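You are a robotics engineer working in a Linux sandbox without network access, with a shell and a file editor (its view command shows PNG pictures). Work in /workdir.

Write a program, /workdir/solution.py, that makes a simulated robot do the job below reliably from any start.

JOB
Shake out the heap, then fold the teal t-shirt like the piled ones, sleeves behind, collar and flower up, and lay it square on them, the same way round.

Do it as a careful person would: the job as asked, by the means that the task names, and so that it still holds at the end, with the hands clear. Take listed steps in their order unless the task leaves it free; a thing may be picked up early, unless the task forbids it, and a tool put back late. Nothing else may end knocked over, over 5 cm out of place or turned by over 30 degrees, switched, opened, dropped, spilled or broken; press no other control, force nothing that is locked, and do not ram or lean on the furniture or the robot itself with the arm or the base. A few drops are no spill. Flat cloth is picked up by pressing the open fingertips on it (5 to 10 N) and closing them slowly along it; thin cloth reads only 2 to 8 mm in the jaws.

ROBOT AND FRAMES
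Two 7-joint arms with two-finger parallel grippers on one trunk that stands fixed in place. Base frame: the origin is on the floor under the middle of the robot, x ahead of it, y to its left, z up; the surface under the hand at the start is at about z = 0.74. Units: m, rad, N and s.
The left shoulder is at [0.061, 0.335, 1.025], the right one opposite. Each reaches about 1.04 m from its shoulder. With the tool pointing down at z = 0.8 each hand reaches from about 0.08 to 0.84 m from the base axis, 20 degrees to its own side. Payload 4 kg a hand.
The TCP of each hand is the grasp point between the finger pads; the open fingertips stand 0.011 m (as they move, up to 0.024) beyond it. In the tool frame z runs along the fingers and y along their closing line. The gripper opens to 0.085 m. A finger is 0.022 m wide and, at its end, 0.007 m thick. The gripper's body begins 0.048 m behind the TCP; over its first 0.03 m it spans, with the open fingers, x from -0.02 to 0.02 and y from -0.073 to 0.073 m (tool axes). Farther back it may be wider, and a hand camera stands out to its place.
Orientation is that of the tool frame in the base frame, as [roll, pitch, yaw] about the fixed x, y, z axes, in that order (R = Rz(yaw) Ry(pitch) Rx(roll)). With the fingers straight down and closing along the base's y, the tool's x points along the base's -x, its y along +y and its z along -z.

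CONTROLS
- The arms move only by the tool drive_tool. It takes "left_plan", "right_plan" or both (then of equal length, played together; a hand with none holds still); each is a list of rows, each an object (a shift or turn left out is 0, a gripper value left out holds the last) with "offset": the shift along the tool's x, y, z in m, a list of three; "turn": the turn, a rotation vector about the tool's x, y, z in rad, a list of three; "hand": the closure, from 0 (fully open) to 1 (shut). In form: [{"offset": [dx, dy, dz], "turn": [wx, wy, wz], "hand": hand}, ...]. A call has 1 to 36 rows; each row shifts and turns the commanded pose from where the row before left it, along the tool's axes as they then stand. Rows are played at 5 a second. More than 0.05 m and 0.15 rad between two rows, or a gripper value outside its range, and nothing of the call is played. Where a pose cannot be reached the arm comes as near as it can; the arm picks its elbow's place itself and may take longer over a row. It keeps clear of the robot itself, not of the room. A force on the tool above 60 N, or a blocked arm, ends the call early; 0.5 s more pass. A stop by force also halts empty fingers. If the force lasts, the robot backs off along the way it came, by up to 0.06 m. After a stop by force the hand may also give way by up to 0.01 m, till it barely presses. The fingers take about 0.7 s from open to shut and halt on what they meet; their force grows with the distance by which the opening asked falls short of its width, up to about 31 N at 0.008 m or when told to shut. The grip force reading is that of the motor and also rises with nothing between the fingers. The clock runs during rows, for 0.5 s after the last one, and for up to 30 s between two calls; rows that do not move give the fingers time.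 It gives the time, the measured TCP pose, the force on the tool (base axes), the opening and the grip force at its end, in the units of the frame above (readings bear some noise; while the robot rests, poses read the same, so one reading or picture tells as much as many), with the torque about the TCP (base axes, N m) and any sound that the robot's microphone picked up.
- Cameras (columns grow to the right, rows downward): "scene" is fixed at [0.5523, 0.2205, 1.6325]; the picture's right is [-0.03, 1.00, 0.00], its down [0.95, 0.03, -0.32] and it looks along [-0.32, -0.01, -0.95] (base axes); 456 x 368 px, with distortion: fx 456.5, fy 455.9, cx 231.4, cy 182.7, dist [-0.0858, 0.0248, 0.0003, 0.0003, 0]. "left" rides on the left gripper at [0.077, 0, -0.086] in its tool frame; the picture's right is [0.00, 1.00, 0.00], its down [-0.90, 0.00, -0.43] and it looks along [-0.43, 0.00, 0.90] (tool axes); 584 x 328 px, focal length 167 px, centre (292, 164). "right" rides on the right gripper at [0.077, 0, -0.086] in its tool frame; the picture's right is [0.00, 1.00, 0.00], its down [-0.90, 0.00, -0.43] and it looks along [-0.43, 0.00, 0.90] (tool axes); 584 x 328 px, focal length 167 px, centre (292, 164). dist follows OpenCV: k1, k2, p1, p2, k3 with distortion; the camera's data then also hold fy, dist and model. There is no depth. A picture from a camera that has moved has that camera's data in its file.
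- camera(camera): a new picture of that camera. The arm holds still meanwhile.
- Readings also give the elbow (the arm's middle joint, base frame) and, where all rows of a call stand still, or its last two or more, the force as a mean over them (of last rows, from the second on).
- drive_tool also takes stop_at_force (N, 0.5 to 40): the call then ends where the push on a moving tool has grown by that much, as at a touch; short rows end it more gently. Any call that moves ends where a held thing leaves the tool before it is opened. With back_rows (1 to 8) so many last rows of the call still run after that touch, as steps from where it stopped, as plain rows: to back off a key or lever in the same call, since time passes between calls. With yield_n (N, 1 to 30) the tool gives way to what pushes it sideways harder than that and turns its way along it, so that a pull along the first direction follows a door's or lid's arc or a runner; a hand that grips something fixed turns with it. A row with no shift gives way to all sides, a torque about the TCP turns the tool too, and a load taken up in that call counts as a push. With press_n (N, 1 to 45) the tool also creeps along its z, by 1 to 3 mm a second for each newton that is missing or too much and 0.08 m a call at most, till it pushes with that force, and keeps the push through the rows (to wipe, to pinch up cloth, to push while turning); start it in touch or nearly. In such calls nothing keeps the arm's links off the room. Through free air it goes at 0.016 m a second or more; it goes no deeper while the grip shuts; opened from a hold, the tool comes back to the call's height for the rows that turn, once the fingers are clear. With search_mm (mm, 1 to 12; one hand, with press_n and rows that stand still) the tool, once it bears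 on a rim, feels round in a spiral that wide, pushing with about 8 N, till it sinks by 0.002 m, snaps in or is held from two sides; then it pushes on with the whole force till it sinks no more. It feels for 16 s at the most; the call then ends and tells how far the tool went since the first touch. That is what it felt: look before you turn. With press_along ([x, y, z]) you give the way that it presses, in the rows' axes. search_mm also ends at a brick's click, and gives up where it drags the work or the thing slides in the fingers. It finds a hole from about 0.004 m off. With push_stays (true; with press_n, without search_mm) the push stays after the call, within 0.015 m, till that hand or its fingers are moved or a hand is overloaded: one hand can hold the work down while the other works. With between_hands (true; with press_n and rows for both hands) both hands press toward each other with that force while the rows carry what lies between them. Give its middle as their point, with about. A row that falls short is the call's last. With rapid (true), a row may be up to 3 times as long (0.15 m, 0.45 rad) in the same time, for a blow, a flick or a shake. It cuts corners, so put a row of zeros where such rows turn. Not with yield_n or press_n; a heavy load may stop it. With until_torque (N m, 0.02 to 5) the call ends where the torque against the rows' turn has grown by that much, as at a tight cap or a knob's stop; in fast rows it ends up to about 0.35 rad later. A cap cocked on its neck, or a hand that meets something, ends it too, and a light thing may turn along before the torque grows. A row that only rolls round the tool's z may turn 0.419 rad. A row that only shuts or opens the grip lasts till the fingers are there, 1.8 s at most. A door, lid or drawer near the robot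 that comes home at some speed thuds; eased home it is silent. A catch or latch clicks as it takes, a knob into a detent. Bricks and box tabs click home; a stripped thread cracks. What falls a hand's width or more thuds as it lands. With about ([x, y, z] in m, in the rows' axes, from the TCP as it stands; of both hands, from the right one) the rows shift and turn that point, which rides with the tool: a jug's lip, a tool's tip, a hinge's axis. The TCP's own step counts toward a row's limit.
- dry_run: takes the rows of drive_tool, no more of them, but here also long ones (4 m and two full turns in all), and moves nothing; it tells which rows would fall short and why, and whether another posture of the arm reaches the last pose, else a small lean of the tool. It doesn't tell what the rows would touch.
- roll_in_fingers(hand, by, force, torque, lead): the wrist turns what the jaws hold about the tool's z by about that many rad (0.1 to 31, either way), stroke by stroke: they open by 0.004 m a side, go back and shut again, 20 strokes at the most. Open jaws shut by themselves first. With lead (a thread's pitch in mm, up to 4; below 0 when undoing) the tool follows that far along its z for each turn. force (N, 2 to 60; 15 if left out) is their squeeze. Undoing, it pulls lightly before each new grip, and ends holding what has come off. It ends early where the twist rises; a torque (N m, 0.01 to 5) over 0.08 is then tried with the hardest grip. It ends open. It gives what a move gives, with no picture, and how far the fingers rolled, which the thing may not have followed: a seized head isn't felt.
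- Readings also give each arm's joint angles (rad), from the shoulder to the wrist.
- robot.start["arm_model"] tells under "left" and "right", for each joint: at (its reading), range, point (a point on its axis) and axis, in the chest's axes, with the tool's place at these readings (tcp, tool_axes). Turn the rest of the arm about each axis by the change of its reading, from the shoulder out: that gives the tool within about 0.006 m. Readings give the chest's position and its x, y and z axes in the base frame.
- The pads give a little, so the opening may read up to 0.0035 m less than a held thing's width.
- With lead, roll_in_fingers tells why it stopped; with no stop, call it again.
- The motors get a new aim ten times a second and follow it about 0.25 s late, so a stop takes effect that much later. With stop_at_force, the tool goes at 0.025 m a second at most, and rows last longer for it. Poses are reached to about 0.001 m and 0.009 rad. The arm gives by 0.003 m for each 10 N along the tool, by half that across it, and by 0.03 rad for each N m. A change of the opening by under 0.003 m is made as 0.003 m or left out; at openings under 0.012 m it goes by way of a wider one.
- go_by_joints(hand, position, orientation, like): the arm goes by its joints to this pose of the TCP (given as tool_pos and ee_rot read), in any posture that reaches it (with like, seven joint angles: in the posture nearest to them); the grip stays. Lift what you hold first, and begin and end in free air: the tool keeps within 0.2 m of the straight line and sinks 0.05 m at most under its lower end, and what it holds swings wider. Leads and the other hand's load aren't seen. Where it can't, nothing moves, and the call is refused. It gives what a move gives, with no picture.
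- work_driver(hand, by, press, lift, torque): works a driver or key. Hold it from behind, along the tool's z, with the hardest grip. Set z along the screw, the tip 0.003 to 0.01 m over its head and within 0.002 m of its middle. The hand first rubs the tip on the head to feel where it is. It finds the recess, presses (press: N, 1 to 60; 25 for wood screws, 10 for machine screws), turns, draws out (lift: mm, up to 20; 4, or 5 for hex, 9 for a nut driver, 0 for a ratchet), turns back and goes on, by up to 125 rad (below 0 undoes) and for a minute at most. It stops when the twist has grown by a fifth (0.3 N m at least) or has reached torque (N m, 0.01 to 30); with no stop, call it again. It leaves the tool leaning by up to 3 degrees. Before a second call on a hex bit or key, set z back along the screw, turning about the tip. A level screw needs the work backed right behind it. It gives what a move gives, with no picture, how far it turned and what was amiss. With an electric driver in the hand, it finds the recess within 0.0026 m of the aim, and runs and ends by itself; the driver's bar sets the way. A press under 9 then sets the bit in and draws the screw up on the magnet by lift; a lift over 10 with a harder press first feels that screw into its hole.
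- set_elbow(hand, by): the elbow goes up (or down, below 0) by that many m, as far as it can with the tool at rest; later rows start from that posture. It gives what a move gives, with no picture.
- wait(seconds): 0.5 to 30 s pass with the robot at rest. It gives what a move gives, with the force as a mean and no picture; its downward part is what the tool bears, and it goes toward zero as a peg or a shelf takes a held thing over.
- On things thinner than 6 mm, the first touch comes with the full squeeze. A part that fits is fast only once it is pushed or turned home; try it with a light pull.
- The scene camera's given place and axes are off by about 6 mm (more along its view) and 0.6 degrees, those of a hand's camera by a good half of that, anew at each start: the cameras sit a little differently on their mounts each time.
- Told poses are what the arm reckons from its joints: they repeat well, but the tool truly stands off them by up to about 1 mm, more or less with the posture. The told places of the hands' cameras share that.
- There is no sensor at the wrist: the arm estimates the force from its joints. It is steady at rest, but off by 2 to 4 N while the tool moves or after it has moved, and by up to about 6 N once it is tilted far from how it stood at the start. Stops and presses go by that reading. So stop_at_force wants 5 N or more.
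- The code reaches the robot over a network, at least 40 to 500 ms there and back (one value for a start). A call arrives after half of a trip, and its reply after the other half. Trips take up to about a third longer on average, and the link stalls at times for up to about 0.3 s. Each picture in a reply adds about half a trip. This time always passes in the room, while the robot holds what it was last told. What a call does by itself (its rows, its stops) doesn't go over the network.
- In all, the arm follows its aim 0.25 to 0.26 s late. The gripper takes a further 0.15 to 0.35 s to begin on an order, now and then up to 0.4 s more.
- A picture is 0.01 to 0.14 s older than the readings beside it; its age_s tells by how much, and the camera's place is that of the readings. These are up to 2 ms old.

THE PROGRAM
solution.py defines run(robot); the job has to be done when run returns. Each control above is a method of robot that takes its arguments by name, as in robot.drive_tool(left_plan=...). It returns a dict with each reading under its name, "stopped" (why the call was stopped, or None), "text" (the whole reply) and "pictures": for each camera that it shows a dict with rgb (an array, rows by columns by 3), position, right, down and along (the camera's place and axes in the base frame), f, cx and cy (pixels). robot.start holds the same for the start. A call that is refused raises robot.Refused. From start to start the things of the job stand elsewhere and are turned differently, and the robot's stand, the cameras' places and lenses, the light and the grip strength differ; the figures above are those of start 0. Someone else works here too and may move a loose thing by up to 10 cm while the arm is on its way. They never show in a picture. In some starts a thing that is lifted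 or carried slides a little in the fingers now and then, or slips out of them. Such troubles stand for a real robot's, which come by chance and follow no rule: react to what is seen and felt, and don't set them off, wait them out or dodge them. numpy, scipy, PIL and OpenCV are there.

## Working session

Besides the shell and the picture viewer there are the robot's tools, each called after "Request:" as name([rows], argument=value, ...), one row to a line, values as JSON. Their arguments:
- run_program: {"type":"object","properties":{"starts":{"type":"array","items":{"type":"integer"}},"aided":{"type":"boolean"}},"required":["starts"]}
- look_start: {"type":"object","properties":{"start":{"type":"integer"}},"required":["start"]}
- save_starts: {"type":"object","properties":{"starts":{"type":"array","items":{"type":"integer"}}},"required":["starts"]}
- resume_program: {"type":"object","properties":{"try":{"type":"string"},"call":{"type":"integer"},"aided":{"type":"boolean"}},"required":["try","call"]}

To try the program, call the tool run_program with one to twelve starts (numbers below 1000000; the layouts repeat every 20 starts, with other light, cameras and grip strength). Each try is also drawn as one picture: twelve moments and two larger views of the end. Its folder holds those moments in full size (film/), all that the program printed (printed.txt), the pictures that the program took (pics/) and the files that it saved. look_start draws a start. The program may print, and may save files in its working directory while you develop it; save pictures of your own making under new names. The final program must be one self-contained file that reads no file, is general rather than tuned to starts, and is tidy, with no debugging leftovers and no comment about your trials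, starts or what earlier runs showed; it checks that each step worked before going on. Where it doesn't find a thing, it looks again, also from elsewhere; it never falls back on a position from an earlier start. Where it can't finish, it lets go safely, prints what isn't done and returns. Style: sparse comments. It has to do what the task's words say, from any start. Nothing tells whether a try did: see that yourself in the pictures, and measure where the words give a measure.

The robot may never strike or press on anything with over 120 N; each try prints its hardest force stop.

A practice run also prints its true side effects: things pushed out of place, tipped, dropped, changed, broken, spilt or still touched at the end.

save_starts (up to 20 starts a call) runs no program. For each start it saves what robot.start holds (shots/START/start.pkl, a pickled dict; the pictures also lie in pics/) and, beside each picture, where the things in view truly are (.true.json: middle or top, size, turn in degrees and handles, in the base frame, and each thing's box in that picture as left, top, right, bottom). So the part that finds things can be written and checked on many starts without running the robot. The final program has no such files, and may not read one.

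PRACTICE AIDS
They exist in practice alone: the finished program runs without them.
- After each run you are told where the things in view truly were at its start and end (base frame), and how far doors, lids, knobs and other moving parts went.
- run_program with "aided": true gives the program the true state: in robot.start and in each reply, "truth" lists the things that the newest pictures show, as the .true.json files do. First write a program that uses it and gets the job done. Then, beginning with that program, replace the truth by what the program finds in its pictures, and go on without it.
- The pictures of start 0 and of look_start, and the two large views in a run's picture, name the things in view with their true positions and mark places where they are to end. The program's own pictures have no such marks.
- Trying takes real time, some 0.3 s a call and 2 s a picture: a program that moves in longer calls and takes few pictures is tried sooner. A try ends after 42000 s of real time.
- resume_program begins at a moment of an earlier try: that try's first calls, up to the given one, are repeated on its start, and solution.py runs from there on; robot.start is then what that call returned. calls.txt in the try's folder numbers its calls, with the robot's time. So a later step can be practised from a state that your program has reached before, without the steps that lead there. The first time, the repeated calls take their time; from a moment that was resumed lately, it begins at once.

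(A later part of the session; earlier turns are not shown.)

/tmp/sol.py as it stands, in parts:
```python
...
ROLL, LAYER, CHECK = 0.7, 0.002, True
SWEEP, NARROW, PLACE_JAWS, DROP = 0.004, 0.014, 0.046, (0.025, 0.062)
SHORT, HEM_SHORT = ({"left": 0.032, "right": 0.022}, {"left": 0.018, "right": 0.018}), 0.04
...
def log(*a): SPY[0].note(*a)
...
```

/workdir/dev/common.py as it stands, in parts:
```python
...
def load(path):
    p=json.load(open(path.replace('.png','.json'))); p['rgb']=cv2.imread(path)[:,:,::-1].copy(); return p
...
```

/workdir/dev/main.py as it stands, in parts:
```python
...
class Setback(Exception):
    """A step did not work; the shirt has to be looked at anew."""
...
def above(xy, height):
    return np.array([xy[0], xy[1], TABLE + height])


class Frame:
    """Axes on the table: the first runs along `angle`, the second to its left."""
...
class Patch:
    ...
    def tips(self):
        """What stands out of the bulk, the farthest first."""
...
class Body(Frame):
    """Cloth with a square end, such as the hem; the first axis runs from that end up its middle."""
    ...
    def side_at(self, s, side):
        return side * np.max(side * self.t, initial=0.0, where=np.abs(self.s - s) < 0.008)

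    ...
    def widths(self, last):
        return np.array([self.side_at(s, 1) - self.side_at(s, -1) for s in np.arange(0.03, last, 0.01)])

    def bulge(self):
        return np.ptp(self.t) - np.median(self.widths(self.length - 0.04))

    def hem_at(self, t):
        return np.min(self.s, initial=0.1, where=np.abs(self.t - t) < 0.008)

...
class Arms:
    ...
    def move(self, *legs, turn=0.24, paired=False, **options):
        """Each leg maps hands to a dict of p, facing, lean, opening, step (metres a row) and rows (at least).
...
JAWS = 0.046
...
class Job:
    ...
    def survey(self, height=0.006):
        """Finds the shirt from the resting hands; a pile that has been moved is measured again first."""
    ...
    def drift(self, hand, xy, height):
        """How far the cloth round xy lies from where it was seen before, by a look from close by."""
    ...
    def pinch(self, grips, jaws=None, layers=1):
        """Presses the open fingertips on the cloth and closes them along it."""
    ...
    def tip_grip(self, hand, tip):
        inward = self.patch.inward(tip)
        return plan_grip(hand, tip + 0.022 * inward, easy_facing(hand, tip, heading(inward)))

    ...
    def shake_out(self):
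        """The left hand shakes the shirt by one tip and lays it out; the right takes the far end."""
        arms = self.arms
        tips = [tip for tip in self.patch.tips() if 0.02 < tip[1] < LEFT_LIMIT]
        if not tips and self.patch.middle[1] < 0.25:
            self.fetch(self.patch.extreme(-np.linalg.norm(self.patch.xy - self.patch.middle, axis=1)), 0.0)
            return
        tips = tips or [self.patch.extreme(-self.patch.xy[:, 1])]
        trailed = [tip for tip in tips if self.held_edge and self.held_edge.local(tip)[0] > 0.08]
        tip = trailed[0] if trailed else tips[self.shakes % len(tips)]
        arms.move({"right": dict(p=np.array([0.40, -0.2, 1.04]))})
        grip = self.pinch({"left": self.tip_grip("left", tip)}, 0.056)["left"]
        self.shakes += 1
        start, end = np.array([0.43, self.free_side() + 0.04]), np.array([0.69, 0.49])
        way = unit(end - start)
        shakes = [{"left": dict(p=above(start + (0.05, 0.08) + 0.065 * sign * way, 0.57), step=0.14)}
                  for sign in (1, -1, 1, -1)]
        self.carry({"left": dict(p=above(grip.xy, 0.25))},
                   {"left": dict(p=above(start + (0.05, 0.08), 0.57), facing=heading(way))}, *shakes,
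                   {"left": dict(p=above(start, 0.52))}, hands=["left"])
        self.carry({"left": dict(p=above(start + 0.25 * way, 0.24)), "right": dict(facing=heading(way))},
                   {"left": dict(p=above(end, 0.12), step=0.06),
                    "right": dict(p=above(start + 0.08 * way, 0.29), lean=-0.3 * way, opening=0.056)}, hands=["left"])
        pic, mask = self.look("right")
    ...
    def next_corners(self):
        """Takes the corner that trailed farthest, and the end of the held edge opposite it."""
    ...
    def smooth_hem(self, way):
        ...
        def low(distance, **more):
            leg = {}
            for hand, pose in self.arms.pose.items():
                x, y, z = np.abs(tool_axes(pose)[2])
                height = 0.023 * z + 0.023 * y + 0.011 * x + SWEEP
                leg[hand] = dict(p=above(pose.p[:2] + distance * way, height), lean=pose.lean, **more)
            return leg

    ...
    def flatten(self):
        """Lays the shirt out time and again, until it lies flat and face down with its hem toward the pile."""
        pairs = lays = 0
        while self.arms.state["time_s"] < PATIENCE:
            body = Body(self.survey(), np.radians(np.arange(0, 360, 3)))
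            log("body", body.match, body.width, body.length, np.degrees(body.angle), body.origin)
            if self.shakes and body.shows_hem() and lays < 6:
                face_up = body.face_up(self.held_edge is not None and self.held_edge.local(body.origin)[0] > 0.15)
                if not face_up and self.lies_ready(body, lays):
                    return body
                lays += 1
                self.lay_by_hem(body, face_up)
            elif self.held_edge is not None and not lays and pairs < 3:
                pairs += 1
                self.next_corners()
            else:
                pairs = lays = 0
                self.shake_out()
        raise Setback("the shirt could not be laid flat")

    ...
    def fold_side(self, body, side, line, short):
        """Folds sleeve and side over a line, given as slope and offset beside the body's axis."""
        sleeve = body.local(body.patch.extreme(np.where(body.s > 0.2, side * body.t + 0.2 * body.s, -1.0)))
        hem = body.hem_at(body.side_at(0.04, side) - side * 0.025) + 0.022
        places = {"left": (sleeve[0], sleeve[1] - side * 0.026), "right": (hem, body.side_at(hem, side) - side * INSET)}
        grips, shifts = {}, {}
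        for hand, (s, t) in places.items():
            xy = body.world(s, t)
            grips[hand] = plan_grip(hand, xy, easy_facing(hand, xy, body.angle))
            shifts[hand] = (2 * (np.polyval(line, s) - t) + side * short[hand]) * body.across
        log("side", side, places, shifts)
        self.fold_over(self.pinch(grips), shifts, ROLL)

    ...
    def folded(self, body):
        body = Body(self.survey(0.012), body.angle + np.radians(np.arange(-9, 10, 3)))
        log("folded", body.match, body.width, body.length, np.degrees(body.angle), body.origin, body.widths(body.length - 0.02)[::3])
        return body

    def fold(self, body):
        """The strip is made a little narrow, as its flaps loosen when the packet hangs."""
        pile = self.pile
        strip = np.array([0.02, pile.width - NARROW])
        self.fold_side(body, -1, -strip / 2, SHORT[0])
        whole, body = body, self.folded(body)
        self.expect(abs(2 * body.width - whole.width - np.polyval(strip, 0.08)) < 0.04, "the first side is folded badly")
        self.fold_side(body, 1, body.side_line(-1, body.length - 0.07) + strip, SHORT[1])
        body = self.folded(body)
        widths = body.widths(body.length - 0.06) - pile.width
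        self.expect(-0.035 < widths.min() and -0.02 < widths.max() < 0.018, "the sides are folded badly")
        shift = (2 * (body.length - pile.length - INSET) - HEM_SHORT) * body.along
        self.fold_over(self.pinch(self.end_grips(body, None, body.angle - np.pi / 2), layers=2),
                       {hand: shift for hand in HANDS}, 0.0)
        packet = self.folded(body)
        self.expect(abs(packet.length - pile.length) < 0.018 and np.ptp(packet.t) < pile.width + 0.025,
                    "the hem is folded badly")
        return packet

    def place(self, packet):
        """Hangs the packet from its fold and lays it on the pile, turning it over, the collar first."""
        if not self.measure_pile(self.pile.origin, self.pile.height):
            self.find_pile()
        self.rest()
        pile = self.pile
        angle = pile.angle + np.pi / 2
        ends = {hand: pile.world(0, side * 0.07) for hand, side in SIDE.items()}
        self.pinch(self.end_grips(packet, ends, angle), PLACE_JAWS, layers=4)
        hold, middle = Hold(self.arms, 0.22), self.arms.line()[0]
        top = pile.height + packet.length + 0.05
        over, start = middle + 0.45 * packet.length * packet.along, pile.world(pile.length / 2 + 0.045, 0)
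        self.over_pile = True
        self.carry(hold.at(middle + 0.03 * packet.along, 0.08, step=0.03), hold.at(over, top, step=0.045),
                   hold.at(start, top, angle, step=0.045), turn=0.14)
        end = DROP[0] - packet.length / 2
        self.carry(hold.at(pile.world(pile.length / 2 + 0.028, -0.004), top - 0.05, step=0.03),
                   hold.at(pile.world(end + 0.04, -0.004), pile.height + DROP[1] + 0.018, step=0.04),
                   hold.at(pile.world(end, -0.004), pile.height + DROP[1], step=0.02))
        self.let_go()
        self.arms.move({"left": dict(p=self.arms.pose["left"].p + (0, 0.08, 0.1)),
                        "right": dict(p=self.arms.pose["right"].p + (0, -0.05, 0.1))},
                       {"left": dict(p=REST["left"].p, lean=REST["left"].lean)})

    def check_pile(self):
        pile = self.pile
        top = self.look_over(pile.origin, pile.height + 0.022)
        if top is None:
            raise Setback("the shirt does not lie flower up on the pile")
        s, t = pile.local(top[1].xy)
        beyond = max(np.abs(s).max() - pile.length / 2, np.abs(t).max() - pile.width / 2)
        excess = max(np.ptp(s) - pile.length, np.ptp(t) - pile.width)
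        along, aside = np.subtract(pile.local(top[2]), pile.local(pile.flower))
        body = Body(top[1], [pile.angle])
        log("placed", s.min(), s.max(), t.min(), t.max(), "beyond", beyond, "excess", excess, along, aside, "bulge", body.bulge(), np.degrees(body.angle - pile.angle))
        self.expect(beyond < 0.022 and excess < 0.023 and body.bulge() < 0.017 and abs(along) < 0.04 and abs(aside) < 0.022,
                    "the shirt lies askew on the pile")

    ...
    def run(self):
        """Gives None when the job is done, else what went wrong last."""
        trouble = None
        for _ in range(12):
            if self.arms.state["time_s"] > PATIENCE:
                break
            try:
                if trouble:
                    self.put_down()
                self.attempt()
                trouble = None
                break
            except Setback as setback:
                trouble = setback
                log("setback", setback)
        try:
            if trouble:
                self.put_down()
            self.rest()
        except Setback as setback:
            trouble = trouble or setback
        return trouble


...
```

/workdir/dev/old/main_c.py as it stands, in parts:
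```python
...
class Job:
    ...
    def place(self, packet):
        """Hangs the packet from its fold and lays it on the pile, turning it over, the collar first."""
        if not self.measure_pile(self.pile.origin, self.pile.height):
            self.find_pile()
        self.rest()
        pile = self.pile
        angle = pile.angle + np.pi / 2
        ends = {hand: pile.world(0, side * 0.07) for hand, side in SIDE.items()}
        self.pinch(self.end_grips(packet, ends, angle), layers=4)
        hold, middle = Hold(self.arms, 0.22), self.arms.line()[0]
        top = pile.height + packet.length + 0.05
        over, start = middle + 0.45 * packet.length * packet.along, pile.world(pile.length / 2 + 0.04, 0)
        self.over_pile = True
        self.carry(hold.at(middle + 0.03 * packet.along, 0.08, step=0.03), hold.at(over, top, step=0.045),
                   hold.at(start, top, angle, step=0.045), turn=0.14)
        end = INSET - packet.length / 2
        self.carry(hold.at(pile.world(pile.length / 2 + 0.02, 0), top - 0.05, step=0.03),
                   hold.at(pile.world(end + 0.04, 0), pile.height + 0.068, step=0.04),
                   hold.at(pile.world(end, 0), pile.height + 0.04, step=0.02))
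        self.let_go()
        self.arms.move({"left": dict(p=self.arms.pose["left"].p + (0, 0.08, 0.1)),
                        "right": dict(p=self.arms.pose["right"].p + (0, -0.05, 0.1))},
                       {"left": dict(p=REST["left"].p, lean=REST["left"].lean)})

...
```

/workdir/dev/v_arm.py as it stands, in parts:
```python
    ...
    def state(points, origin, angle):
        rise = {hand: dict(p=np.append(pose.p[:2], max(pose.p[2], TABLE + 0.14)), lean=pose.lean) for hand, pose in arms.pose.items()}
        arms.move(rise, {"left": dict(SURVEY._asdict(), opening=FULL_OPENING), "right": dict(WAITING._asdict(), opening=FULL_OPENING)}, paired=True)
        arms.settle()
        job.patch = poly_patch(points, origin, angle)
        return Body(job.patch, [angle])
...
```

```bash
cd /workdir/dev; sed -n 360,710p main.py
```

```text
    return np.pi / 2 + wrap(heading(left - right) - np.pi / 2)


def between(start, end, part, paired):
    if part == 0:
        return start
    poses = {hand: Pose(*(a + (b - a) * part for a, b in zip(start[hand], end[hand]))) for hand in start}
    if paired and len(poses) == 2:
        ends = [(line_angle(at["left"].p, at["right"].p), norm((at["left"].p - at["right"].p)[:2])) for at in (start, end)]
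        angle, span = (a + (b - a) * part for a, b in zip(*ends))
        middle = (poses["left"].p + poses["right"].p)[:2] / 2
        for hand, side in SIDE.items():
            poses[hand].p[:2] = middle + side * span / 2 * toward(angle)
    return {hand: reachable(hand, pose) for hand, pose in poses.items()}


class Arms:
    def __init__(self, robot):
        self.robot, self.state, self.pose = robot, robot.start, {}
        for hand in HANDS:
            self.read_pose(hand)

    def read_pose(self, hand):
        p = np.array(self.state[hand + "_tool_pos"], float)
        axes = Rot.from_euler("xyz", self.state[hand + "_ee_rot"]).as_matrix()
        lean = unit(-axes[:2, 2]) * np.arccos(np.clip(-axes[2, 2], -1, 1))
        near = azimuth(hand, p) - SIDE[hand] * self.state[hand + "_joint angles"][6]
        if hand in self.pose:
            near = self.pose[hand].facing
        self.pose[hand] = Pose(p, near + wrap(heading(lean_turn(lean).inv().apply(axes[:, 0])) - near), lean)

    def holds(self, hand):
        return 0.0012 < self.state[hand + "_gripper_width"] < 0.03

    def call(self, control, **arguments):
        try:
            self.state = getattr(self.robot, control)(**arguments)
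        except self.robot.Refused as refusal:
            for hand in HANDS:
                self.read_pose(hand)
            raise Setback(f"a move was refused: {refusal}")
        return not self.state["stopped"]

    def go_by_joints(self, hand, pose):
        """Takes up the home posture with the wrist rolled to the pose; rows would swing the elbow out."""
        rpy = Rot.from_matrix(tool_axes(pose)).as_euler("xyz")
        like = POSTURE[hand] + [SIDE[hand] * (azimuth(hand, pose.p) - pose.facing)]
        self.call("go_by_joints", hand=hand, position=pose.p.tolist(), orientation=rpy.tolist(), like=like)
        self.pose[hand] = pose
        self.read_pose(hand)

    def play(self, rows, **options):
        """rows: for each row, hand -> (pose, opening or None). True if all of them were played."""
        for first in range(0, len(rows), 36):
            plans, rapid = {}, False
            for row in rows[first:first + 36]:
                for hand, (pose, opening) in row.items():
                    axes = tool_axes(self.pose[hand])
                    offset = axes.T @ (pose.p - self.pose[hand].p)
                    turn = Rot.from_matrix(axes.T @ tool_axes(pose)).as_rotvec()
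                    entry = {"offset": offset.tolist(), "turn": turn.tolist()}
                    if opening is not None:
                        entry["hand"] = float(np.clip(1 - opening / FULL_OPENING, 0, 1))
                    plans.setdefault(hand + "_plan", []).append(entry)
                    rapid = rapid or norm(offset) > 0.0499 or norm(turn) > 0.1499
                    self.pose[hand] = pose
            done = self.call("drive_tool", **plans, **options, **({"rapid": True} if rapid else {}))
            for hand in rows[0]:
                if not done or "press_n" in options or norm(self.state[hand + "_tool_pos"] - self.pose[hand].p) > 0.015:
                    self.read_pose(hand)
            if not done:
                return False
        return True

    def move(self, *legs, turn=0.24, paired=False, **options):
        """Each leg maps hands to a dict of p, facing, lean, opening, step (metres a row) and rows (at least).

        Paired hands swing round their common middle, so their distance changes evenly.
        """
        now = {hand: self.pose[hand] for hand in HANDS if any(hand in leg for leg in legs)}
        rows = []
        for leg in legs:
            goal = dict(now)
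            for hand, way in leg.items():
                p = np.asarray(way.get("p", now[hand].p), float)
                lean = way.get("lean", easy_lean(hand, p) if "p" in way else now[hand].lean)
                goal[hand] = reachable(hand, Pose(p, way.get("facing", now[hand].facing), lean))
            step = min(way.get("step", 0.07) for way in leg.values())
            for count in range(max(way.get("rows", 1) for way in leg.values()), 200):
                path = [between(now, goal, k / count, paired) for k in range(count + 1)]
                if all(norm(b[hand].p - a[hand].p) <= step + 1e-6 and
                       np.hypot(b[hand].facing - a[hand].facing, norm(b[hand].lean - a[hand].lean)) <= turn
                       for a, b in zip(path, path[1:]) for hand in now):
                    break
            rows += [{hand: (pose, leg.get(hand, {}).get("opening")) for hand, pose in poses.items()}
                     for poses in path[1:]]
            now = goal
        return self.play(rows, **options)

    def line(self):
        """Middle, heading from the right hand to the left, and distance of the two hands."""
        left, right = self.pose["left"].p, self.pose["right"].p
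        return (left + right)[:2] / 2, line_angle(left, right), norm(left - right)


class Hold:
    """Both hands on a level line, each keeping its facing relative to that line."""

    def __init__(self, arms, spread=None):
        _, self.angle, self.span = arms.line()
        self.twist = {hand: np.pi * round((arms.pose[hand].facing - self.angle) / np.pi) for hand in HANDS}
        self.spread = spread

    def at(self, xy, height, angle=None, **more):
        self.angle = self.angle if angle is None else angle
        leg = {}
        for hand, side in SIDE.items():
            out = side * toward(self.angle)
            leg[hand] = dict(p=above(xy + out * self.span / 2, height), facing=self.angle + self.twist[hand], **more)
            if self.spread is not None:
                leg[hand]["lean"] = self.spread * out
        return leg


def line_grips(spots, end_spots, end_angle, spread=0.0):
    """Grips that close across the line between the hands and keep the wrists in range until the end."""
    angle = line_angle(spots["left"], spots["right"])
    grips = {}
    for hand, side in SIDE.items():
        roll = max(angle - azimuth(hand, spots[hand]), end_angle - azimuth(hand, end_spots[hand]))
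        twist = -np.pi if roll > 2.8 else 0.0
        grips[hand] = plan_grip(hand, spots[hand], angle + twist, side * spread * toward(angle))
    return grips


# The job

JAWS = 0.046
INSET = 0.016
PATIENCE = 1100.0


class Job:
    def __init__(self, robot):
        self.robot, self.arms = robot, Arms(robot)
        self.mat, self.pile, self.patch = {}, None, None
        self.held_edge, self.shakes, self.over_pile = None, 0, False

    def expect(self, good, trouble):
        if not good:
            log("check failed", trouble)
        if not good and CHECK and self.arms.state["time_s"] < PATIENCE - 250:
            raise Setback(trouble)

    # Looking

    def look(self, camera):
        pic = self.robot.camera(camera=camera)["pictures"][camera]
        if camera not in self.mat:
            self.mat[camera] = mat_colour(pic)
        return pic, teal(pic, self.mat[camera])

    def get_ready(self):
        arms = self.arms
        for hand in ("right", "left"):
            if abs(arms.pose[hand].facing - azimuth(hand, arms.pose[hand].p)) > 2.0:
                arms.go_by_joints(hand, REST[hand])
        self.rest()
        for hand in HANDS:
            self.look(hand)

    def rest(self):
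        """Takes both hands up and away, and keeps the elbows from wandering toward the wall."""
        arms = self.arms
        rise = {hand: dict(p=np.append(pose.p[:2], max(pose.p[2], TABLE + 0.14)), lean=pose.lean)
                for hand, pose in arms.pose.items()}
        home = {hand: dict(p=REST[hand].p, lean=REST[hand].lean, opening=FULL_OPENING,
                           facing=np.clip(REST[hand].facing, pose.facing - 0.7, pose.facing + 0.7))
                for hand, pose in arms.pose.items()}
        arms.move(rise, home, paired=True)
        for hand, slack in (("left", 0.4), ("right", 0.8)):
            pose, shoulder = arms.pose[hand], arms.state[hand + "_joint angles"][0]
            if (abs(shoulder - POSTURE[hand][0]) > slack or abs(pose.facing - REST[hand].facing) > 0.05
                    or norm(pose.p - REST[hand].p) > 0.02):
                arms.go_by_joints(hand, REST[hand])

    def flower_near(self, xy, height):
        pic, mask = self.look("right")
        found = flowered(to_map(pic, mask, height))
        return (pic, *min(found, key=lambda f: norm(f[1] - xy))) if found else None

    def look_over(self, xy, height):
        self.arms.move({"right": dict(p=above(xy - (0.07, 0.0), 0.30), facing=0.0, lean=(-0.3, 0.0))})
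        return self.flower_near(xy, height)

    def find_pile(self):
        """The pile's height comes from two views of its flower, its outline from straight above."""
        height = 0.05
        for y in (-0.08, -0.35, 0.1):
            first = self.look_over(np.array([0.44, y]), height)
            if first is None:
                continue
            second = self.look_over(first[2] + (0.0, -0.2 if y > first[2][1] else 0.2), height)
            if second is None:
                continue
            slopes = [(flower - np.array(pic["position"])[:2]) / (pic["position"][2] - TABLE - height)
                      for pic, _, flower in (first, second)]
            gap = slopes[0] - slopes[1]
            measured = height + float((first[2] - second[2]) @ gap / (gap @ gap))
            if 0.01 < measured < 0.12 and self.measure_pile(second[1].middle, measured):
                return
        raise Setback("the pile was not found")

    def measure_pile(self, xy, height):
        top = self.look_over(xy, height)
        if top is not None:
            self.pile = Pile(top[1], top[2], height)
            log("pile", self.pile.origin, np.degrees(self.pile.angle), self.pile.length, self.pile.width, height)
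        return top is not None

    def survey(self, height=0.006):
        """Finds the shirt from the resting hands; a pile that has been moved is measured again first."""
        self.rest()
        seen = self.flower_near(self.pile.flower, self.pile.height)
        log("pile seen", seen and seen[2] - self.pile.flower)
        if seen and not self.over_pile and 0.025 < norm(seen[2] - self.pile.flower) < 0.15:
            self.measure_pile(seen[1].middle, self.pile.height)
            self.rest()
        for camera in HANDS:
            pic, mask = self.look(camera)
            found = blobs(to_map(pic, self.pile.blank(pic, mask), height), 0.008)
            if found:
                self.patch = Patch(found[0], to_map(pic, white(pic, self.mat[camera]), height))
                return self.patch
        raise Setback("the shirt was not found")

    def drift(self, hand, xy, height):
        """How far the cloth round xy lies from where it was seen before, by a look from close by."""
        pic, mask = self.look(hand)
        now = ndimage.binary_fill_holes(to_map(pic, self.pile.blank(pic, mask), height))
        (i, j), half, most = to_cell(xy), 20, 6
        before, now = (np.pad(m, half + most).astype(np.float32) for m in (self.patch.mask, now))
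        window = before[i + most:i + most + 2 * half + 1, j + most:j + most + 2 * half + 1]
        size = 2 * (half + most) + 1
        misfit = cv2.matchTemplate(now[i:i + size, j:j + size], window, cv2.TM_SQDIFF) / window.size
        shifts = np.moveaxis(np.indices(misfit.shape), 0, -1) - most
        best = np.unravel_index((misfit + 0.0006 * (shifts ** 2).sum(2)).argmin(), misfit.shape)
        log("drift", hand, -CELL * shifts[best], float(misfit[best]))
        if misfit[best] > 0.2:
            raise Setback("the shirt has moved")
        return -CELL * shifts[best]

    # Handling

    def press_shut(self, hands, jaws):
        self.arms.play([{hand: (self.arms.pose[hand], opening) for hand in hands}
                        for opening in (None, None, None, None, 0.6 * jaws, 0.0)], press_n=7)

    def pinch(self, grips, jaws=None, layers=1):
        """Presses the open fingertips on the cloth and closes them along it."""
        arms, jaws = self.arms, jaws or JAWS

        def over(height, **more):
            return {hand: dict(p=above(grip.xy, height + 0.011 * np.sin(norm(grip.lean))) + FINGERTIP * tool_up(grip.lean),
                               facing=grip.facing, lean=grip.lean, **more) for hand, grip in todo.items()}

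        for hand, grip in grips.items():
            if norm(arms.pose[hand].p - REST[hand].p) < 0.02 and grip.facing < REST[hand].facing - 0.7:
                arms.go_by_joints(hand, REST[hand]._replace(facing=grip.facing))
        todo = grips
        arms.move(over(0.11, opening=jaws), paired=True)
        grips = todo = {hand: grip._replace(xy=grip.xy + self.drift(hand, grip.xy, 0.003 + 0.003 * layers)) for hand, grip in grips.items()}
        on_board = any(self.pile.near(grip.xy, 0.08) for grip in grips.values())
        thick = LAYER * (layers - 1)
        for feel in (on_board, True, True):
            if feel:
                if any(arms.state[hand + "_gripper_width"] < jaws - 0.005 for hand in todo):
                    arms.move(over(0.02 + thick), over(0.02 + thick, opening=jaws + 0.012))
                arms.move(over(thick, step=0.02), stop_at_force=6)
                self.press_shut(todo, jaws)
            else:
                arms.move(over(0.012 + thick, step=0.04),
                          *(over(height + thick, opening=part * jaws) for height, part in CLOSING))
            todo = {hand: grip for hand, grip in todo.items() if not arms.holds(hand)}
            if not todo:
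                return grips
        raise Setback("the cloth could not be pinched")

    def carry(self, *legs, hands=HANDS, **options):
        done = self.arms.move(*legs, **{"paired": hands == HANDS, **options})
        if not all(self.arms.holds(hand) for hand in hands):
            raise Setback("the cloth slipped out")
        if not done and "stop_at_force" not in options:
            raise Setback("a move was stopped")

    def let_go(self, opening=0.036):
        """Opens the jaws a little and backs out along the fingers."""
        arms = self.arms

        def back(distance, **more):
            return {hand: dict(p=pose.p - distance * tool_axes(pose)[:, 2], lean=pose.lean, **more)
                    for hand, pose in arms.pose.items()}

        arms.move(back(0.0, opening=opening), back(0.06, step=0.03))

    def put_down(self):
        """Lowers whatever still hangs in a hand onto the middle of the mat, and opens both."""
        arms = self.arms
        self.held_edge = None
        holding = [hand for hand in HANDS if arms.holds(hand)]
        if holding and (self.over_pile or arms.pose[holding[0]].p[2] > TABLE + 0.1):
            hand = holding[0]
            spots = {"left": (0.50, 0.30), "right": (0.44, -0.02)} if hand == "left" else \
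                {"left": (0.46, 0.44), "right": (0.50, 0.16)}
            rise = {h: dict(p=np.append(pose.p[:2], max(pose.p[2], TABLE + 0.3)), opening=None if h == hand else 0.06)
                    for h, pose in arms.pose.items()}
            arms.move(rise, {h: dict(p=above(xy, 0.46)) for h, xy in spots.items()}, paired=True)
            arms.move({hand: dict(p=above(np.add(spots[hand], (-0.04, 0.0)), 0.12))})
        self.let_go(FULL_OPENING)

    def fetch(self, xy, height):
        """The right hand brings the shirt back to the mat from the pile or from beside it."""
        grip = plan_grip("right", xy, azimuth("right", xy))
        self.arms.move({"right": dict(p=above(xy, 0.18), facing=grip.facing, lean=grip.lean, opening=0.056)})
        self.arms.move({"right": dict(p=above(xy, height + FINGERTIP), lean=grip.lean, step=0.02)}, stop_at_force=6)
        self.press_shut(["right"], 0.056)
        self.carry({"right": dict(p=above(xy, 0.35))}, hands=["right"])
        self.put_down()

    def stretch(self, hold, xy, height):
        slack = hold.span
        hold.span = min(slack + 0.3, 0.60)
        self.carry(hold.at(xy, height, step=0.005), turn=0.1, stop_at_force=5)
        hold.span = max(self.arms.line()[2] - 0.018, slack - 0.01)
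        log("stretched", slack, hold.span)

    def tip_grip(self, hand, tip):
        inward = self.patch.inward(tip)
        return plan_grip(hand, tip + 0.022 * inward, easy_facing(hand, tip, heading(inward)))

    # Unfolding

    def free_side(self):
        """The y from which on the table is clear of the pile and its board."""
        return max(self.pile.corners()[:, 1].max() + 0.105, 0.02)

    def shake_out(self):
        """The left hand shakes the shirt by one tip and lays it out; the right takes the far end."""
        arms = self.arms
        tips = [tip for tip in self.patch.tips() if 0.02 < tip[1] < LEFT_LIMIT]
        if not tips and self.patch.middle[1] < 0.25:
```

```bash
cd /workdir/runs/013_start107; grep -n "drift\|setback" log.txt | sed -n 1,60p; ls | head -20; ls c14* c15*
```

```text
32:17 t=36.1 rt=105 [shake_out/pinch/drift] camera left own=[[0.511, 0.321, 0.741], [0.439, 0.312, 0.741], [0.383, 0.415, 0.741], [0.487, 0.24, 0.741]] neck=[0.348, 0.339, 0.745] open=0.2 top=0.851
33:# drift left [0.008, -0.004] 0.027
44:23 t=53.9 rt=738 [shake_out/pinch/drift] camera right own=[[0.671, 0.398, 0.742], [0.656, 0.403, 0.76], [0.694, 0.501, 0.843], [0.532, 0.147, 0.744]] neck=[0.602, 0.373, 0.742] open=0.29 top=0.854
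45:# drift right [-0.002, -0.0] 0.02
79:36 t=95.9 rt=1627 [lay_by_hem/pinch/drift] camera left own=[[0.594, 0.11, 0.742], [0.549, 0.429, 0.742], [0.293, 0.452, 0.757], [0.29, -0.023, 0.748]] neck=[0.369, 0.227, 0.742] open=0.72 top=0.771
80:# drift left [-0.004, 0.002] 0.011
81:37 t=95.9 rt=1629 [lay_by_hem/pinch/drift] camera right own=[[0.594, 0.11, 0.742], [0.549, 0.429, 0.742], [0.293, 0.452, 0.757], [0.29, -0.023, 0.748]] neck=[0.369, 0.227, 0.742] open=0.72 top=0.771
82:# drift right [0.002, 0.008] 0.012
128:58 t=140.4 rt=2492 [fold_side/pinch/drift] camera left own=[[0.698, 0.055, 0.756], [0.397, 0.044, 0.762], [0.308, 0.362, 0.744], [0.765, 0.393, 0.744]] neck=[0.514, 0.446, 0.743] open=0.94 top=0.77
129:# drift left [0.006, 0.004] 0.015
130:59 t=140.4 rt=2494 [fold_side/pinch/drift] camera right own=[[0.698, 0.055, 0.756], [0.397, 0.044, 0.762], [0.308, 0.362, 0.744], [0.765, 0.393, 0.744]] neck=[0.514, 0.446, 0.743] open=0.94 top=0.77
131:# drift right [-0.0, 0.008] 0.008
160:73 t=173.3 rt=2998 [fold_side/pinch/drift] camera left own=[[0.572, 0.053, 0.755], [0.407, 0.029, 0.756], [0.312, 0.359, 0.745], [0.494, 0.374, 0.764]] neck=[0.529, 0.451, 0.745] open=0.71 top=0.776
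161:# drift left [0.002, 0.002] 0.022
162:74 t=173.3 rt=3001 [fold_side/pinch/drift] camera right own=[[0.572, 0.053, 0.755], [0.407, 0.029, 0.756], [0.312, 0.359, 0.745], [0.494, 0.374, 0.764]] neck=[0.529, 0.451, 0.745] open=0.71 top=0.776
163:# drift right [0.002, 0.004] 0.017
191:88 t=207.9 rt=3499 [fold/pinch/drift] camera left own=[[0.56, 0.051, 0.754], [0.535, 0.038, 0.756], [0.554, 0.371, 0.761], [0.494, 0.373, 0.761]] neck=[0.523, 0.451, 0.744] open=0.49 top=0.776
192:# drift left [-0.0, -0.002] 0.02
193:89 t=207.9 rt=3502 [fold/pinch/drift] camera right own=[[0.56, 0.051, 0.754], [0.535, 0.038, 0.756], [0.554, 0.371, 0.761], [0.494, 0.373, 0.761]] neck=[0.523, 0.451, 0.744] open=0.49 top=0.776
194:# drift right [0.004, 0.004] 0.018
225:104 t=239.7 rt=4054 [place/pinch/drift] camera left own=[[0.537, 0.401, 0.765], [0.512, 0.419, 0.751], [0.556, 0.355, 0.755], [0.492, 0.355, 0.752]] neck=[0.528, 0.442, 0.746] open=0.26 top=0.795
226:# drift left [-0.0, -0.002] 0.017
227:105 t=239.7 rt=4056 [place/pinch/drift] camera right own=[[0.537, 0.401, 0.765], [0.512, 0.419, 0.751], [0.556, 0.355, 0.755], [0.492, 0.355, 0.752]] neck=[0.528, 0.442, 0.746] open=0.26 top=0.795
228:# drift right [0.004, 0.006] 0.012
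255:# setback the shirt lies askew on the pile
306:146 t=332.0 rt=6122 [shake_out/pinch/drift] camera left own=[[0.481, 0.173, 0.751], [0.465, 0.092, 0.743], [0.491, 0.162, 0.79], [0.494, 0.143, 0.761]] neck=[0.555, 0.125, 0.746] open=0.17 top=0.837
307:# drift left [0.012, 0.012] 0.224
308:# setback the shirt has moved
327:155 t=356.0 rt=6201 [shake_out/pinch/drift] camera left own=[[0.481, 0.173, 0.751], [0.465, 0.092, 0.743], [0.491, 0.162, 0.79], [0.494, 0.143, 0.761]] neck=[0.555, 0.125, 0.746] open=0.17 top=0.837
328:# drift left [0.012, 0.012] 0.217
329:# setback the shirt has moved
348:164 t=380.4 rt=6284 [shake_out/pinch/drift] camera left own=[[0.481, 0.173, 0.751], [0.465, 0.092, 0.743], [0.491, 0.162, 0.79], [0.494, 0.143, 0.761]] neck=[0.555, 0.125, 0.746] open=0.17 top=0.837
349:# drift left [0.012, 0.012] 0.222
350:# setback the shirt has moved
369:173 t=407.0 rt=6363 [shake_out/pinch/drift] camera left own=[[0.481, 0.173, 0.751], [0.465, 0.092, 0.743], [0.491, 0.162, 0.79], [0.494, 0.143, 0.761]] neck=[0.555, 0.125, 0.746] open=0.17 top=0.837
370:# drift left [0.012, 0.012] 0.23
371:# setback the shirt has moved
390:182 t=431.3 rt=6436 [shake_out/pinch/drift] camera left own=[[0.481, 0.173, 0.751], [0.465, 0.092, 0.743], [0.491, 0.162, 0.79], [0.494, 0.143, 0.761]] neck=[0.555, 0.125, 0.746] open=0.17 top=0.837
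391:# drift left [0.012, 0.012] 0.229
392:# setback the shirt has moved
411:191 t=456.4 rt=6496 [shake_out/pinch/drift] camera left own=[[0.481, 0.173, 0.751], [0.465, 0.092, 0.743], [0.491, 0.162, 0.79], [0.494, 0.143, 0.761]] neck=[0.555, 0.125, 0.746] open=0.17 top=0.837
412:# drift left [0.012, 0.012] 0.217
413:# setback the shirt has moved
432:200 t=482.2 rt=6551 [shake_out/pinch/drift] camera left own=[[0.481, 0.173, 0.751], [0.465, 0.092, 0.743], [0.491, 0.162, 0.79], [0.494, 0.143, 0.761]] neck=[0.555, 0.125, 0.746] open=0.17 top=0.837
433:# drift left [0.012, 0.012] 0.242
434:# setback the shirt has moved
451:208 t=500.7 rt=6592 [shake_out/pinch/drift] camera left own=[[0.481, 0.173, 0.751], [0.465, 0.092, 0.743], [0.491, 0.162, 0.79], [0.494, 0.143, 0.761]] neck=[0.555, 0.125, 0.746] open=0.17 top=0.837
452:# drift left [0.004, 0.006] 0.056
463:214 t=517.0 rt=6933 [shake_out/pinch/drift] camera right own=[[0.522, 0.386, 0.75], [0.737, 0.44, 0.774], [0.634, 0.49, 0.765], [0.539, 0.406, 0.741]] neck=[0.712, 0.401, 0.748] open=0.2 top=0.896
464:# drift right [-0.002, -0.004] 0.04
494:226 t=548.8 rt=7704 [next_corners/pinch/drift] camera left own=[[0.309, -0.006, 0.765], [0.41, 0.249, 0.754], [0.337, 0.149, 0.748], [0.312, -0.016, 0.741]] neck=[0.453, 0.193, 0.742] open=0.36 top=0.796
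495:# drift left [-0.0, -0.0] 0.018
496:227 t=548.8 rt=7707 [next_corners/pinch/drift] camera right own=[[0.309, -0.006, 0.765], [0.41, 0.249, 0.754], [0.337, 0.149, 0.748], [0.312, -0.016, 0.741]] neck=[0.453, 0.193, 0.742] open=0.36 top=0.796
497:# drift right [0.004, 0.01] 0.025
534:243 t=594.8 rt=8424 [next_corners/pinch/drift] camera left own=[[0.239, 0.011, 0.762], [0.504, 0.02, 0.742], [0.366, 0.295, 0.745], [0.28, 0.009, 0.772]] neck=[0.314, 0.262, 0.772] open=0.4 top=0.792
535:# drift left [-0.0, 0.006] 0.037
536:244 t=594.8 rt=8427 [next_corners/pinch/drift] camera right own=[[0.239, 0.011, 0.762], [0.504, 0.02, 0.742], [0.366, 0.295, 0.745], [0.28, 0.009, 0.772]] neck=[0.314, 0.262, 0.772] open=0.4 top=0.792
537:# drift right [0.002, 0.004] 0.01
572:259 t=634.0 rt=9116 [next_corners/pinch/drift] camera left own=[[0.557, 0.036, 0.751], [0.298, -0.019, 0.754], [0.412, 0.3, 0.758], [0.487, 0.382, 0.744]] neck=[0.25, 0.345, 0.742] open=0.61 top=0.777
573:# drift left [-0.002, 0.002] 0.05
c004_left.json
c004_left.png
c005_right.json
c005_right.png
c007_right.json
c007_right.png
c009_right.json
c009_right.png
c011_right.json
c011_right.png
c013_right.json
c013_right.png
c014_left.json
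c014_left.png
c017_left.json
c017_left.png
c021_right.json
c021_right.png
c023_right.json
c023_right.png
c141_right.json
c141_right.png
c142_left.json
c142_left.png
c146_left.json
c146_left.png
c150_right.json
c150_right.png
c151_left.json
c151_left.png
c155_left.json
c155_left.png
c159_right.json
c159_right.png
```

View /workdir/runs/013_start107/c146_left.png

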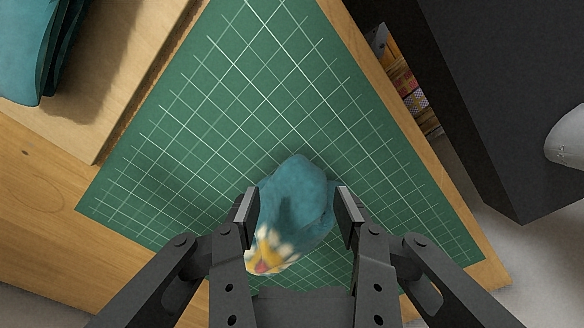

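```bash
cd /workdir/dev; cp main.py old/main_d.py; python3 - <<'EOF'
s=open('main.py').read()
def rep(a,b,n=1):
    global s
    assert s.count(a)==n,(a,s.count(a))
    s=s.replace(a,b)
rep('''    def bulge(self):
        return np.ptp(self.t) - np.median(self.widths(self.length - 0.04))
''','''    def bulge(self):
        stations = np.arange(0.03, self.length - 0.04, 0.01)
        return max((side * self.t).max() - side * np.median([self.side_at(s, side) for s in stations])
                   for side in (1, -1))
''')
rep('''JAWS = 0.046
INSET = 0.016
PATIENCE = 1100.0
''','''JAWS, WIDE_JAWS = 0.046, 0.056
INSET = 0.016
LAYER = 0.002
# Height and share of the opening, row by row: the fingertips reach farther as they close.
CLOSING = [(-0.004, 1.0), (-0.004, 0.5), (-0.0026, 0.5), (-0.0026, 0.0), (0.001, 0.0)]
# A fold takes up cloth, so the hands stop this much short of the mirror image.
SHORT_FIRST, SHORT_SECOND, SHORT_HEM = {"left": 0.032, "right": 0.022}, {"left": 0.018, "right": 0.018}, 0.033
LAST_RESTART, PATIENCE = 850.0, 1300.0
''')
rep('''        self.held_edge, self.shakes, self.over_pile = None, 0, False

    def expect(self, good, trouble):
        if not good:
            log("check failed", trouble)
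        if not good and CHECK and self.arms.state["time_s"] < PATIENCE - 250:
            raise Setback(trouble)
''','''        self.held_edge, self.shakes, self.over_pile = None, 0, False
        self.looked_again, self.flaw = False, None

    def expect(self, good, trouble):
        """With no time left to begin anew, a flaw is only noted."""
        log("check", trouble, good)
        self.flaw = None if good else trouble
        if not good and self.arms.state["time_s"] < LAST_RESTART:
            raise Setback(trouble)
''')
rep('''        if misfit[best] > 0.2:
            raise Setback("the shirt has moved")
''','''        if misfit[best] > 0.2 and not self.looked_again:
            self.looked_again = True
            raise Setback("the shirt has moved")
''')
rep('''    def pinch(self, grips, jaws=None, layers=1):
        """Presses the open fingertips on the cloth and closes them along it."""
        arms, jaws = self.arms, jaws or JAWS
''','''    def pinch(self, grips, jaws=JAWS, layers=1):
        """Presses the open fingertips on the cloth and closes them along it."""
        arms = self.arms
''')
rep('''        grips = todo = {hand: grip._replace(xy=grip.xy + self.drift(hand, grip.xy, 0.003 + 0.003 * layers)) for hand, grip in grips.items()}
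''','''        grips = todo = {hand: grip._replace(xy=grip.xy + self.drift(hand, grip.xy, 0.003 + 0.003 * layers))
                        for hand, grip in grips.items()}
        self.looked_again = False
''')
rep('''        """Lowers whatever still hangs in a hand onto the middle of the mat, and opens both."""''',
    '''        """Draws out on the mat whatever still hangs in a hand, and opens both."""''')
rep('''            spots = {"left": (0.50, 0.30), "right": (0.44, -0.02)} if hand == "left" else \\
                {"left": (0.46, 0.44), "right": (0.50, 0.16)}
''','''            spots = {"left": {"left": (0.64, 0.30), "right": (0.44, -0.02)},
                     "right": {"left": (0.44, 0.45), "right": (0.62, 0.20)}}[hand]
''')
rep('''            arms.move({hand: dict(p=above(np.add(spots[hand], (-0.04, 0.0)), 0.12))})
''','''            self.held_edge = Frame(np.subtract(spots[hand], (0.26, 0.0)), 0.0)
            arms.move({hand: dict(p=above(spots[hand], 0.3))}, {hand: dict(p=above(self.held_edge.origin, 0.07))})
''')
s=s.replace("0.056)","WIDE_JAWS)").replace("JAWS, WIDE_JAWS = 0.046, WIDE_JAWS)","XXX")
rep('''        arms.move({"right": dict(p=np.array([0.40, -0.2, 1.04]))})
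        grip = self.pinch({"left": self.tip_grip("left", tip)}, WIDE_JAWS)["left"]
        self.shakes += 1
''','''        self.shakes += 1
        arms.move({"right": dict(p=np.array([0.40, -0.2, 1.04]))})
        grip = self.pinch({"left": self.tip_grip("left", tip)}, WIDE_JAWS)["left"]
''')
rep('''        tip = trailed[0] if trailed else tips[self.shakes % len(tips)]
''','''        tip = trailed[0] if trailed else tips[self.shakes % len(tips)]
''')
rep("0.011 * x + SWEEP","0.011 * x + 0.004")
rep('''        pairs = lays = 0
        while''','''        pairs_left = lays = 0
        while''')
rep('''            elif self.held_edge is not None and not lays and pairs < 3:
                pairs += 1
                self.next_corners()
            else:
                pairs = lays = 0
''','''            elif pairs_left and not lays:
                pairs_left -= 1
                self.next_corners()
            else:
                pairs_left, lays = 2, 0
''')
rep("shifts, ROLL)","shifts, 0.7)")
rep("pile.width - NARROW","pile.width - 0.014")
rep("SHORT[0]","SHORT_FIRST"); rep("SHORT[1]","SHORT_SECOND"); rep("- HEM_SHORT)","- SHORT_HEM)")
rep("abs(packet.length - pile.length) < 0.018 and","abs(packet.length + 0.012 - pile.length) < 0.018 and")
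rep("ends, angle), PLACE_JAWS, layers=4)","ends, angle), layers=4)")
rep("end = DROP[0] - packet.length / 2","end = 0.022 - packet.length / 2")
rep("pile.height + DROP[1] + 0.018","pile.height + 0.078"); rep("pile.height + DROP[1]","pile.height + 0.06")
rep('''        self.expect(beyond < 0.022 and excess < 0.023 and body.bulge() < 0.017 and abs(along) < 0.04 and abs(aside) < 0.022,
''','''        self.expect(beyond < 0.024 and excess < 0.025 and body.bulge() < 0.015 and abs(along) < 0.04 and abs(aside) < 0.025,
''')
rep('''        body = Body(self.survey(0.012), body.angle + np.radians(np.arange(-9, 10, 3)))
''','''        body = Body(self.survey(0.012), body.angle + np.radians(np.arange(-9, 10, 3)))
        if body.length < 0.15:
            raise Setback("the folded shirt has lost its shape")
''')
rep('''            trouble = trouble or setback
        return trouble
''','''            trouble = trouble or setback
        return trouble or self.flaw
''')
open('main.py','w').write(s)
EOF
grep -n "WIDE_JAWS\|XXX" main.py; awk 'length>120 {print FILENAME": "FNR": "length}' main.py; cd ../runs; grep -h "^# placed\|^# pile \[" 013_*/log.txt | head -40
```

```text
499:JAWS, WIDE_JAWS = 0.046, 0.056
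696:        self.arms.move({"right": dict(p=above(xy, 0.18), facing=grip.facing, lean=grip.lean, opening=WIDE_JAWS)})
698:        self.press_shut(["right"], WIDE_JAWS)
731:        grip = self.pinch({"left": self.tip_grip("left", tip)}, WIDE_JAWS)["left"]
741:                    "right": dict(p=above(start + 0.08 * way, 0.29), lean=-0.3 * way, opening=WIDE_JAWS)}, hands=["left"])
748:        self.pinch({"right": self.tip_grip("right", tip)}, WIDE_JAWS)
774:        self.pinch({hand: self.tip_grip(hand, tip) for hand, tip in zip(HANDS, tips)}, WIDE_JAWS)
main.py: 274: 134
main.py: 370: 123
main.py: 633: 123
main.py: 741: 122
main.py: 798: 138
main.py: 892: 133
main.py: 901: 121
main.py: 948: 167
main.py: 949: 124
# pile [0.444, -0.135] -19.804 0.219 0.185 0.042
# pile [0.443, -0.135] -19.504 0.218 0.183 0.042
# placed -0.109 0.132 -0.099 0.087 beyond 0.023 excess 0.023 0.027 -0.013 bulge 0.008 -1.743
# pile [0.42, -0.245] -7.602 0.217 0.182 0.042
# pile [0.421, -0.244] -9.345 0.216 0.181 0.042
# placed -0.113 0.109 -0.087 0.102 beyond 0.011 excess 0.008 -0.004 0.004 bulge 0.005 2.584
# pile [0.419, -0.249] -3.753 0.219 0.183 0.044
# pile [0.42, -0.248] -3.528 0.217 0.182 0.044
# placed -0.115 0.12 -0.101 0.092 beyond 0.011 excess 0.018 0.018 -0.005 bulge 0.006 -1.272
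# pile [0.424, -0.225] 0.841 0.216 0.183 0.044
# pile [0.424, -0.225] 0.705 0.216 0.183 0.044
# placed -0.117 0.124 -0.097 0.092 beyond 0.016 excess 0.025 0.02 -0.004 bulge 0.007 0.669
# pile [0.398, -0.217] -0.129 0.218 0.181 0.045
# pile [0.397, -0.218] 0.282 0.216 0.183 0.045
# placed -0.113 0.111 -0.1 0.096 beyond 0.009 excess 0.013 0.01 -0.003 bulge 0.018 -1.437
# pile [0.397, -0.219] 1.425 0.215 0.181 0.045
# pile [0.413, -0.232] -6.208 0.216 0.182 0.041
# pile [0.413, -0.229] -9.4 0.217 0.182 0.041
# placed -0.11 0.112 -0.098 0.094 beyond 0.007 excess 0.009 0.015 -0.002 bulge 0.013 0.47
```

```bash
cd /workdir; cat dev/tpile.py; python3 - <<'EOF'
import json,glob
for d in sorted(glob.glob('/workdir/runs/01[13]_*')):
    f=sorted(glob.glob(d+'/c0*_right.json'))[1]
    t=json.load(open(f))['truth']
    print(d[-12:], [(x['name'],x.get('turn'),x.get('turn_deg'),x.get('middle'),x.get('size')) for x in t if 'pile' in x['name'] or 'fold' in x['name']][:2], [l.strip() for l in open(d+'/log.txt') if l.startswith('# pile [')][:3])
print(t)
EOF
```

```text
import sys,glob,re,json; sys.path.insert(0,'/workdir/dev')
import numpy as np, cv2
from common import load
ns={}; exec(open('/workdir/dev/main.py').read(),ns); ns['log']=lambda *a:None
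globals().update({k:v for k,v in ns.items() if not k.startswith('__')})
E=[]
for d in sys.argv[1:]:
    fs=sorted(glob.glob(d+'/c*_right.png')); mat=mat_colour(load(fs[0]))
    h=float(re.findall(r'# pile \[.*\] \S+ \S+ \S+ (\S+)',open(d+'/log.txt').read())[0])
    for f in fs:
        p=load(f)
        if 'measure_pile' not in p['tag']: continue
        allp=[t for t in (p.get('truth') or []) if t['name'].startswith('folded')]
        if not allp: continue
        tr=max(allp,key=lambda t:t['centre'][2]); T=Frame(tr['centre'][:2],np.radians(tr['yaw']+90))
        for hh in (h,):
            fl=flowered(to_map(p,teal(p,mat),hh)); pa,flower=min(fl,key=lambda x:norm(x[1]-T.origin)); P=Pile(pa,flower,hh)
            s,t=T.local(pa.xy)
            e=np.r_[T.local(P.origin),T.local(flower),s.min(),s.max(),t.min(),t.max(),np.degrees(P.angle-T.angle)/1000]*1000; E.append(e)
            print(d[5:],hh,np.round(e).astype(int))
print(np.mean(E,0).round(1),np.std(E,0).round(1))
011_start110 [('folded teal t-shirt', None, None, None, [0.189, 0.229, 0.021]), ('folded teal t-shirt', None, None, None, [0.189, 0.229, 0.021])] ['# pile [0.441, -0.184] -5.494 0.225 0.189 0.043', '# pile [0.442, -0.183] -6.041 0.225 0.188 0.043']
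011_start111 [('folded teal t-shirt', None, None, None, [0.189, 0.229, 0.021]), ('folded teal t-shirt', None, None, None, [0.189, 0.229, 0.021])] ['# pile [0.419, -0.204] -0.83 0.225 0.189 0.046', '# pile [0.42, -0.204] -0.847 0.224 0.188 0.046']
011_start115 [('folded teal t-shirt', None, None, None, [0.189, 0.229, 0.021]), ('folded teal t-shirt', None, None, None, [0.189, 0.229, 0.021])] ['# pile [0.44, -0.161] 2.114 0.224 0.189 0.044', '# pile [0.439, -0.16] 2.015 0.224 0.187 0.044']
011_start116 [('folded teal t-shirt', None, None, None, [0.189, 0.229, 0.021]), ('folded teal t-shirt', None, None, None, [0.189, 0.229, 0.021])] ['# pile [0.425, -0.155] -5.519 0.224 0.188 0.041', '# pile [0.427, -0.151] -7.905 0.227 0.189 0.041']
011_start117 [('folded teal t-shirt', None, None, None, [0.189, 0.229, 0.021]), ('folded teal t-shirt', None, None, None, [0.189, 0.229, 0.021])] ['# pile [0.432, -0.222] 7.196 0.225 0.19 0.048', '# pile [0.433, -0.22] 5.904 0.225 0.189 0.048']
011_start118 [('folded teal t-shirt', None, None, None, [0.189, 0.229, 0.021]), ('folded teal t-shirt', None, None, None, [0.189, 0.229, 0.021])] ['# pile [0.424, -0.183] -0.128 0.226 0.188 0.043', '# pile [0.423, -0.184] -0.13 0.224 0.186 0.043']
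013_start100 [('folded teal t-shirt', None, None, None, [0.189, 0.229, 0.021]), ('folded teal t-shirt', None, None, None, [0.189, 0.229, 0.021])] ['# pile [0.444, -0.135] -19.804 0.219 0.185 0.042', '# pile [0.443, -0.135] -19.504 0.218 0.183 0.042']
013_start101 [('folded teal t-shirt', None, None, None, [0.189, 0.229, 0.021]), ('folded teal t-shirt', None, None, None, [0.189, 0.229, 0.021])] ['# pile [0.42, -0.245] -7.602 0.217 0.182 0.042', '# pile [0.421, -0.244] -9.345 0.216 0.181 0.042']
013_start103 [('folded teal t-shirt', None, None, None, [0.189, 0.229, 0.021]), ('folded teal t-shirt', None, None, None, [0.189, 0.229, 0.021])] ['# pile [0.419, -0.249] -3.753 0.219 0.183 0.044', '# pile [0.42, -0.248] -3.528 0.217 0.182 0.044']
013_start107 [('folded teal t-shirt', None, None, None, [0.189, 0.229, 0.021]), ('folded teal t-shirt', None, None, None, [0.189, 0.229, 0.021])] ['# pile [0.424, -0.225] 0.841 0.216 0.183 0.044', '# pile [0.424, -0.225] 0.705 0.216 0.183 0.044']
013_start114 [('folded teal t-shirt', None, None, None, [0.189, 0.229, 0.021]), ('folded teal t-shirt', None, None, None, [0.189, 0.229, 0.021])] ['# pile [0.398, -0.217] -0.129 0.218 0.181 0.045', '# pile [0.397, -0.218] 0.282 0.216 0.183 0.045', '# pile [0.397, -0.219] 1.425 0.215 0.181 0.045']
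013_start119 [('folded teal t-shirt', None, None, None, [0.189, 0.229, 0.021]), ('folded teal t-shirt', None, None, None, [0.189, 0.229, 0.021])] ['# pile [0.413, -0.232] -6.208 0.216 0.182 0.041', '# pile [0.413, -0.229] -9.4 0.217 0.182 0.041']
[{'name': 'teal t-shirt', 'centre': [0.435, 0.339, 0.775], 'corners': [[0.541, 0.31, 0.742], [0.436, 0.432, 0.747], [0.331, 0.348, 0.747], [0.441, 0.219, 0.751]], 'top_z': 0.857, 'own_corners': [[0.442, 0.383, 0.741], [0.462, 0.333, 0.742], [0.445, 0.223, 0.741], [0.377, 0.379, 0.741]], 'lies_open': 0.18, 'neck': [0.434, 0.309, 0.797]}, {'name': 'folded teal t-shirt', 'centre': [0.418, -0.231, 0.78], 'size': [0.189, 0.229, 0.021], 'yaw': -97.0, 'tilt': 0, 'foot_top_z': [0.77, 0.791]}, {'name': 'folded teal t-shirt', 'centre': [0.416, -0.245, 0.759], 'size': [0.189, 0.229, 0.021], 'yaw': -100.0, 'tilt': 0, 'foot_top_z': [0.747, 0.771]}, {'name': 'pile board', 'centre': [0.416, -0.236, 0.744], 'size': [0.28, 0.32, 0.009], 'yaw': -98.0, 'tilt': 0, 'foot_top_z': [0.74, 0.749]}]
```

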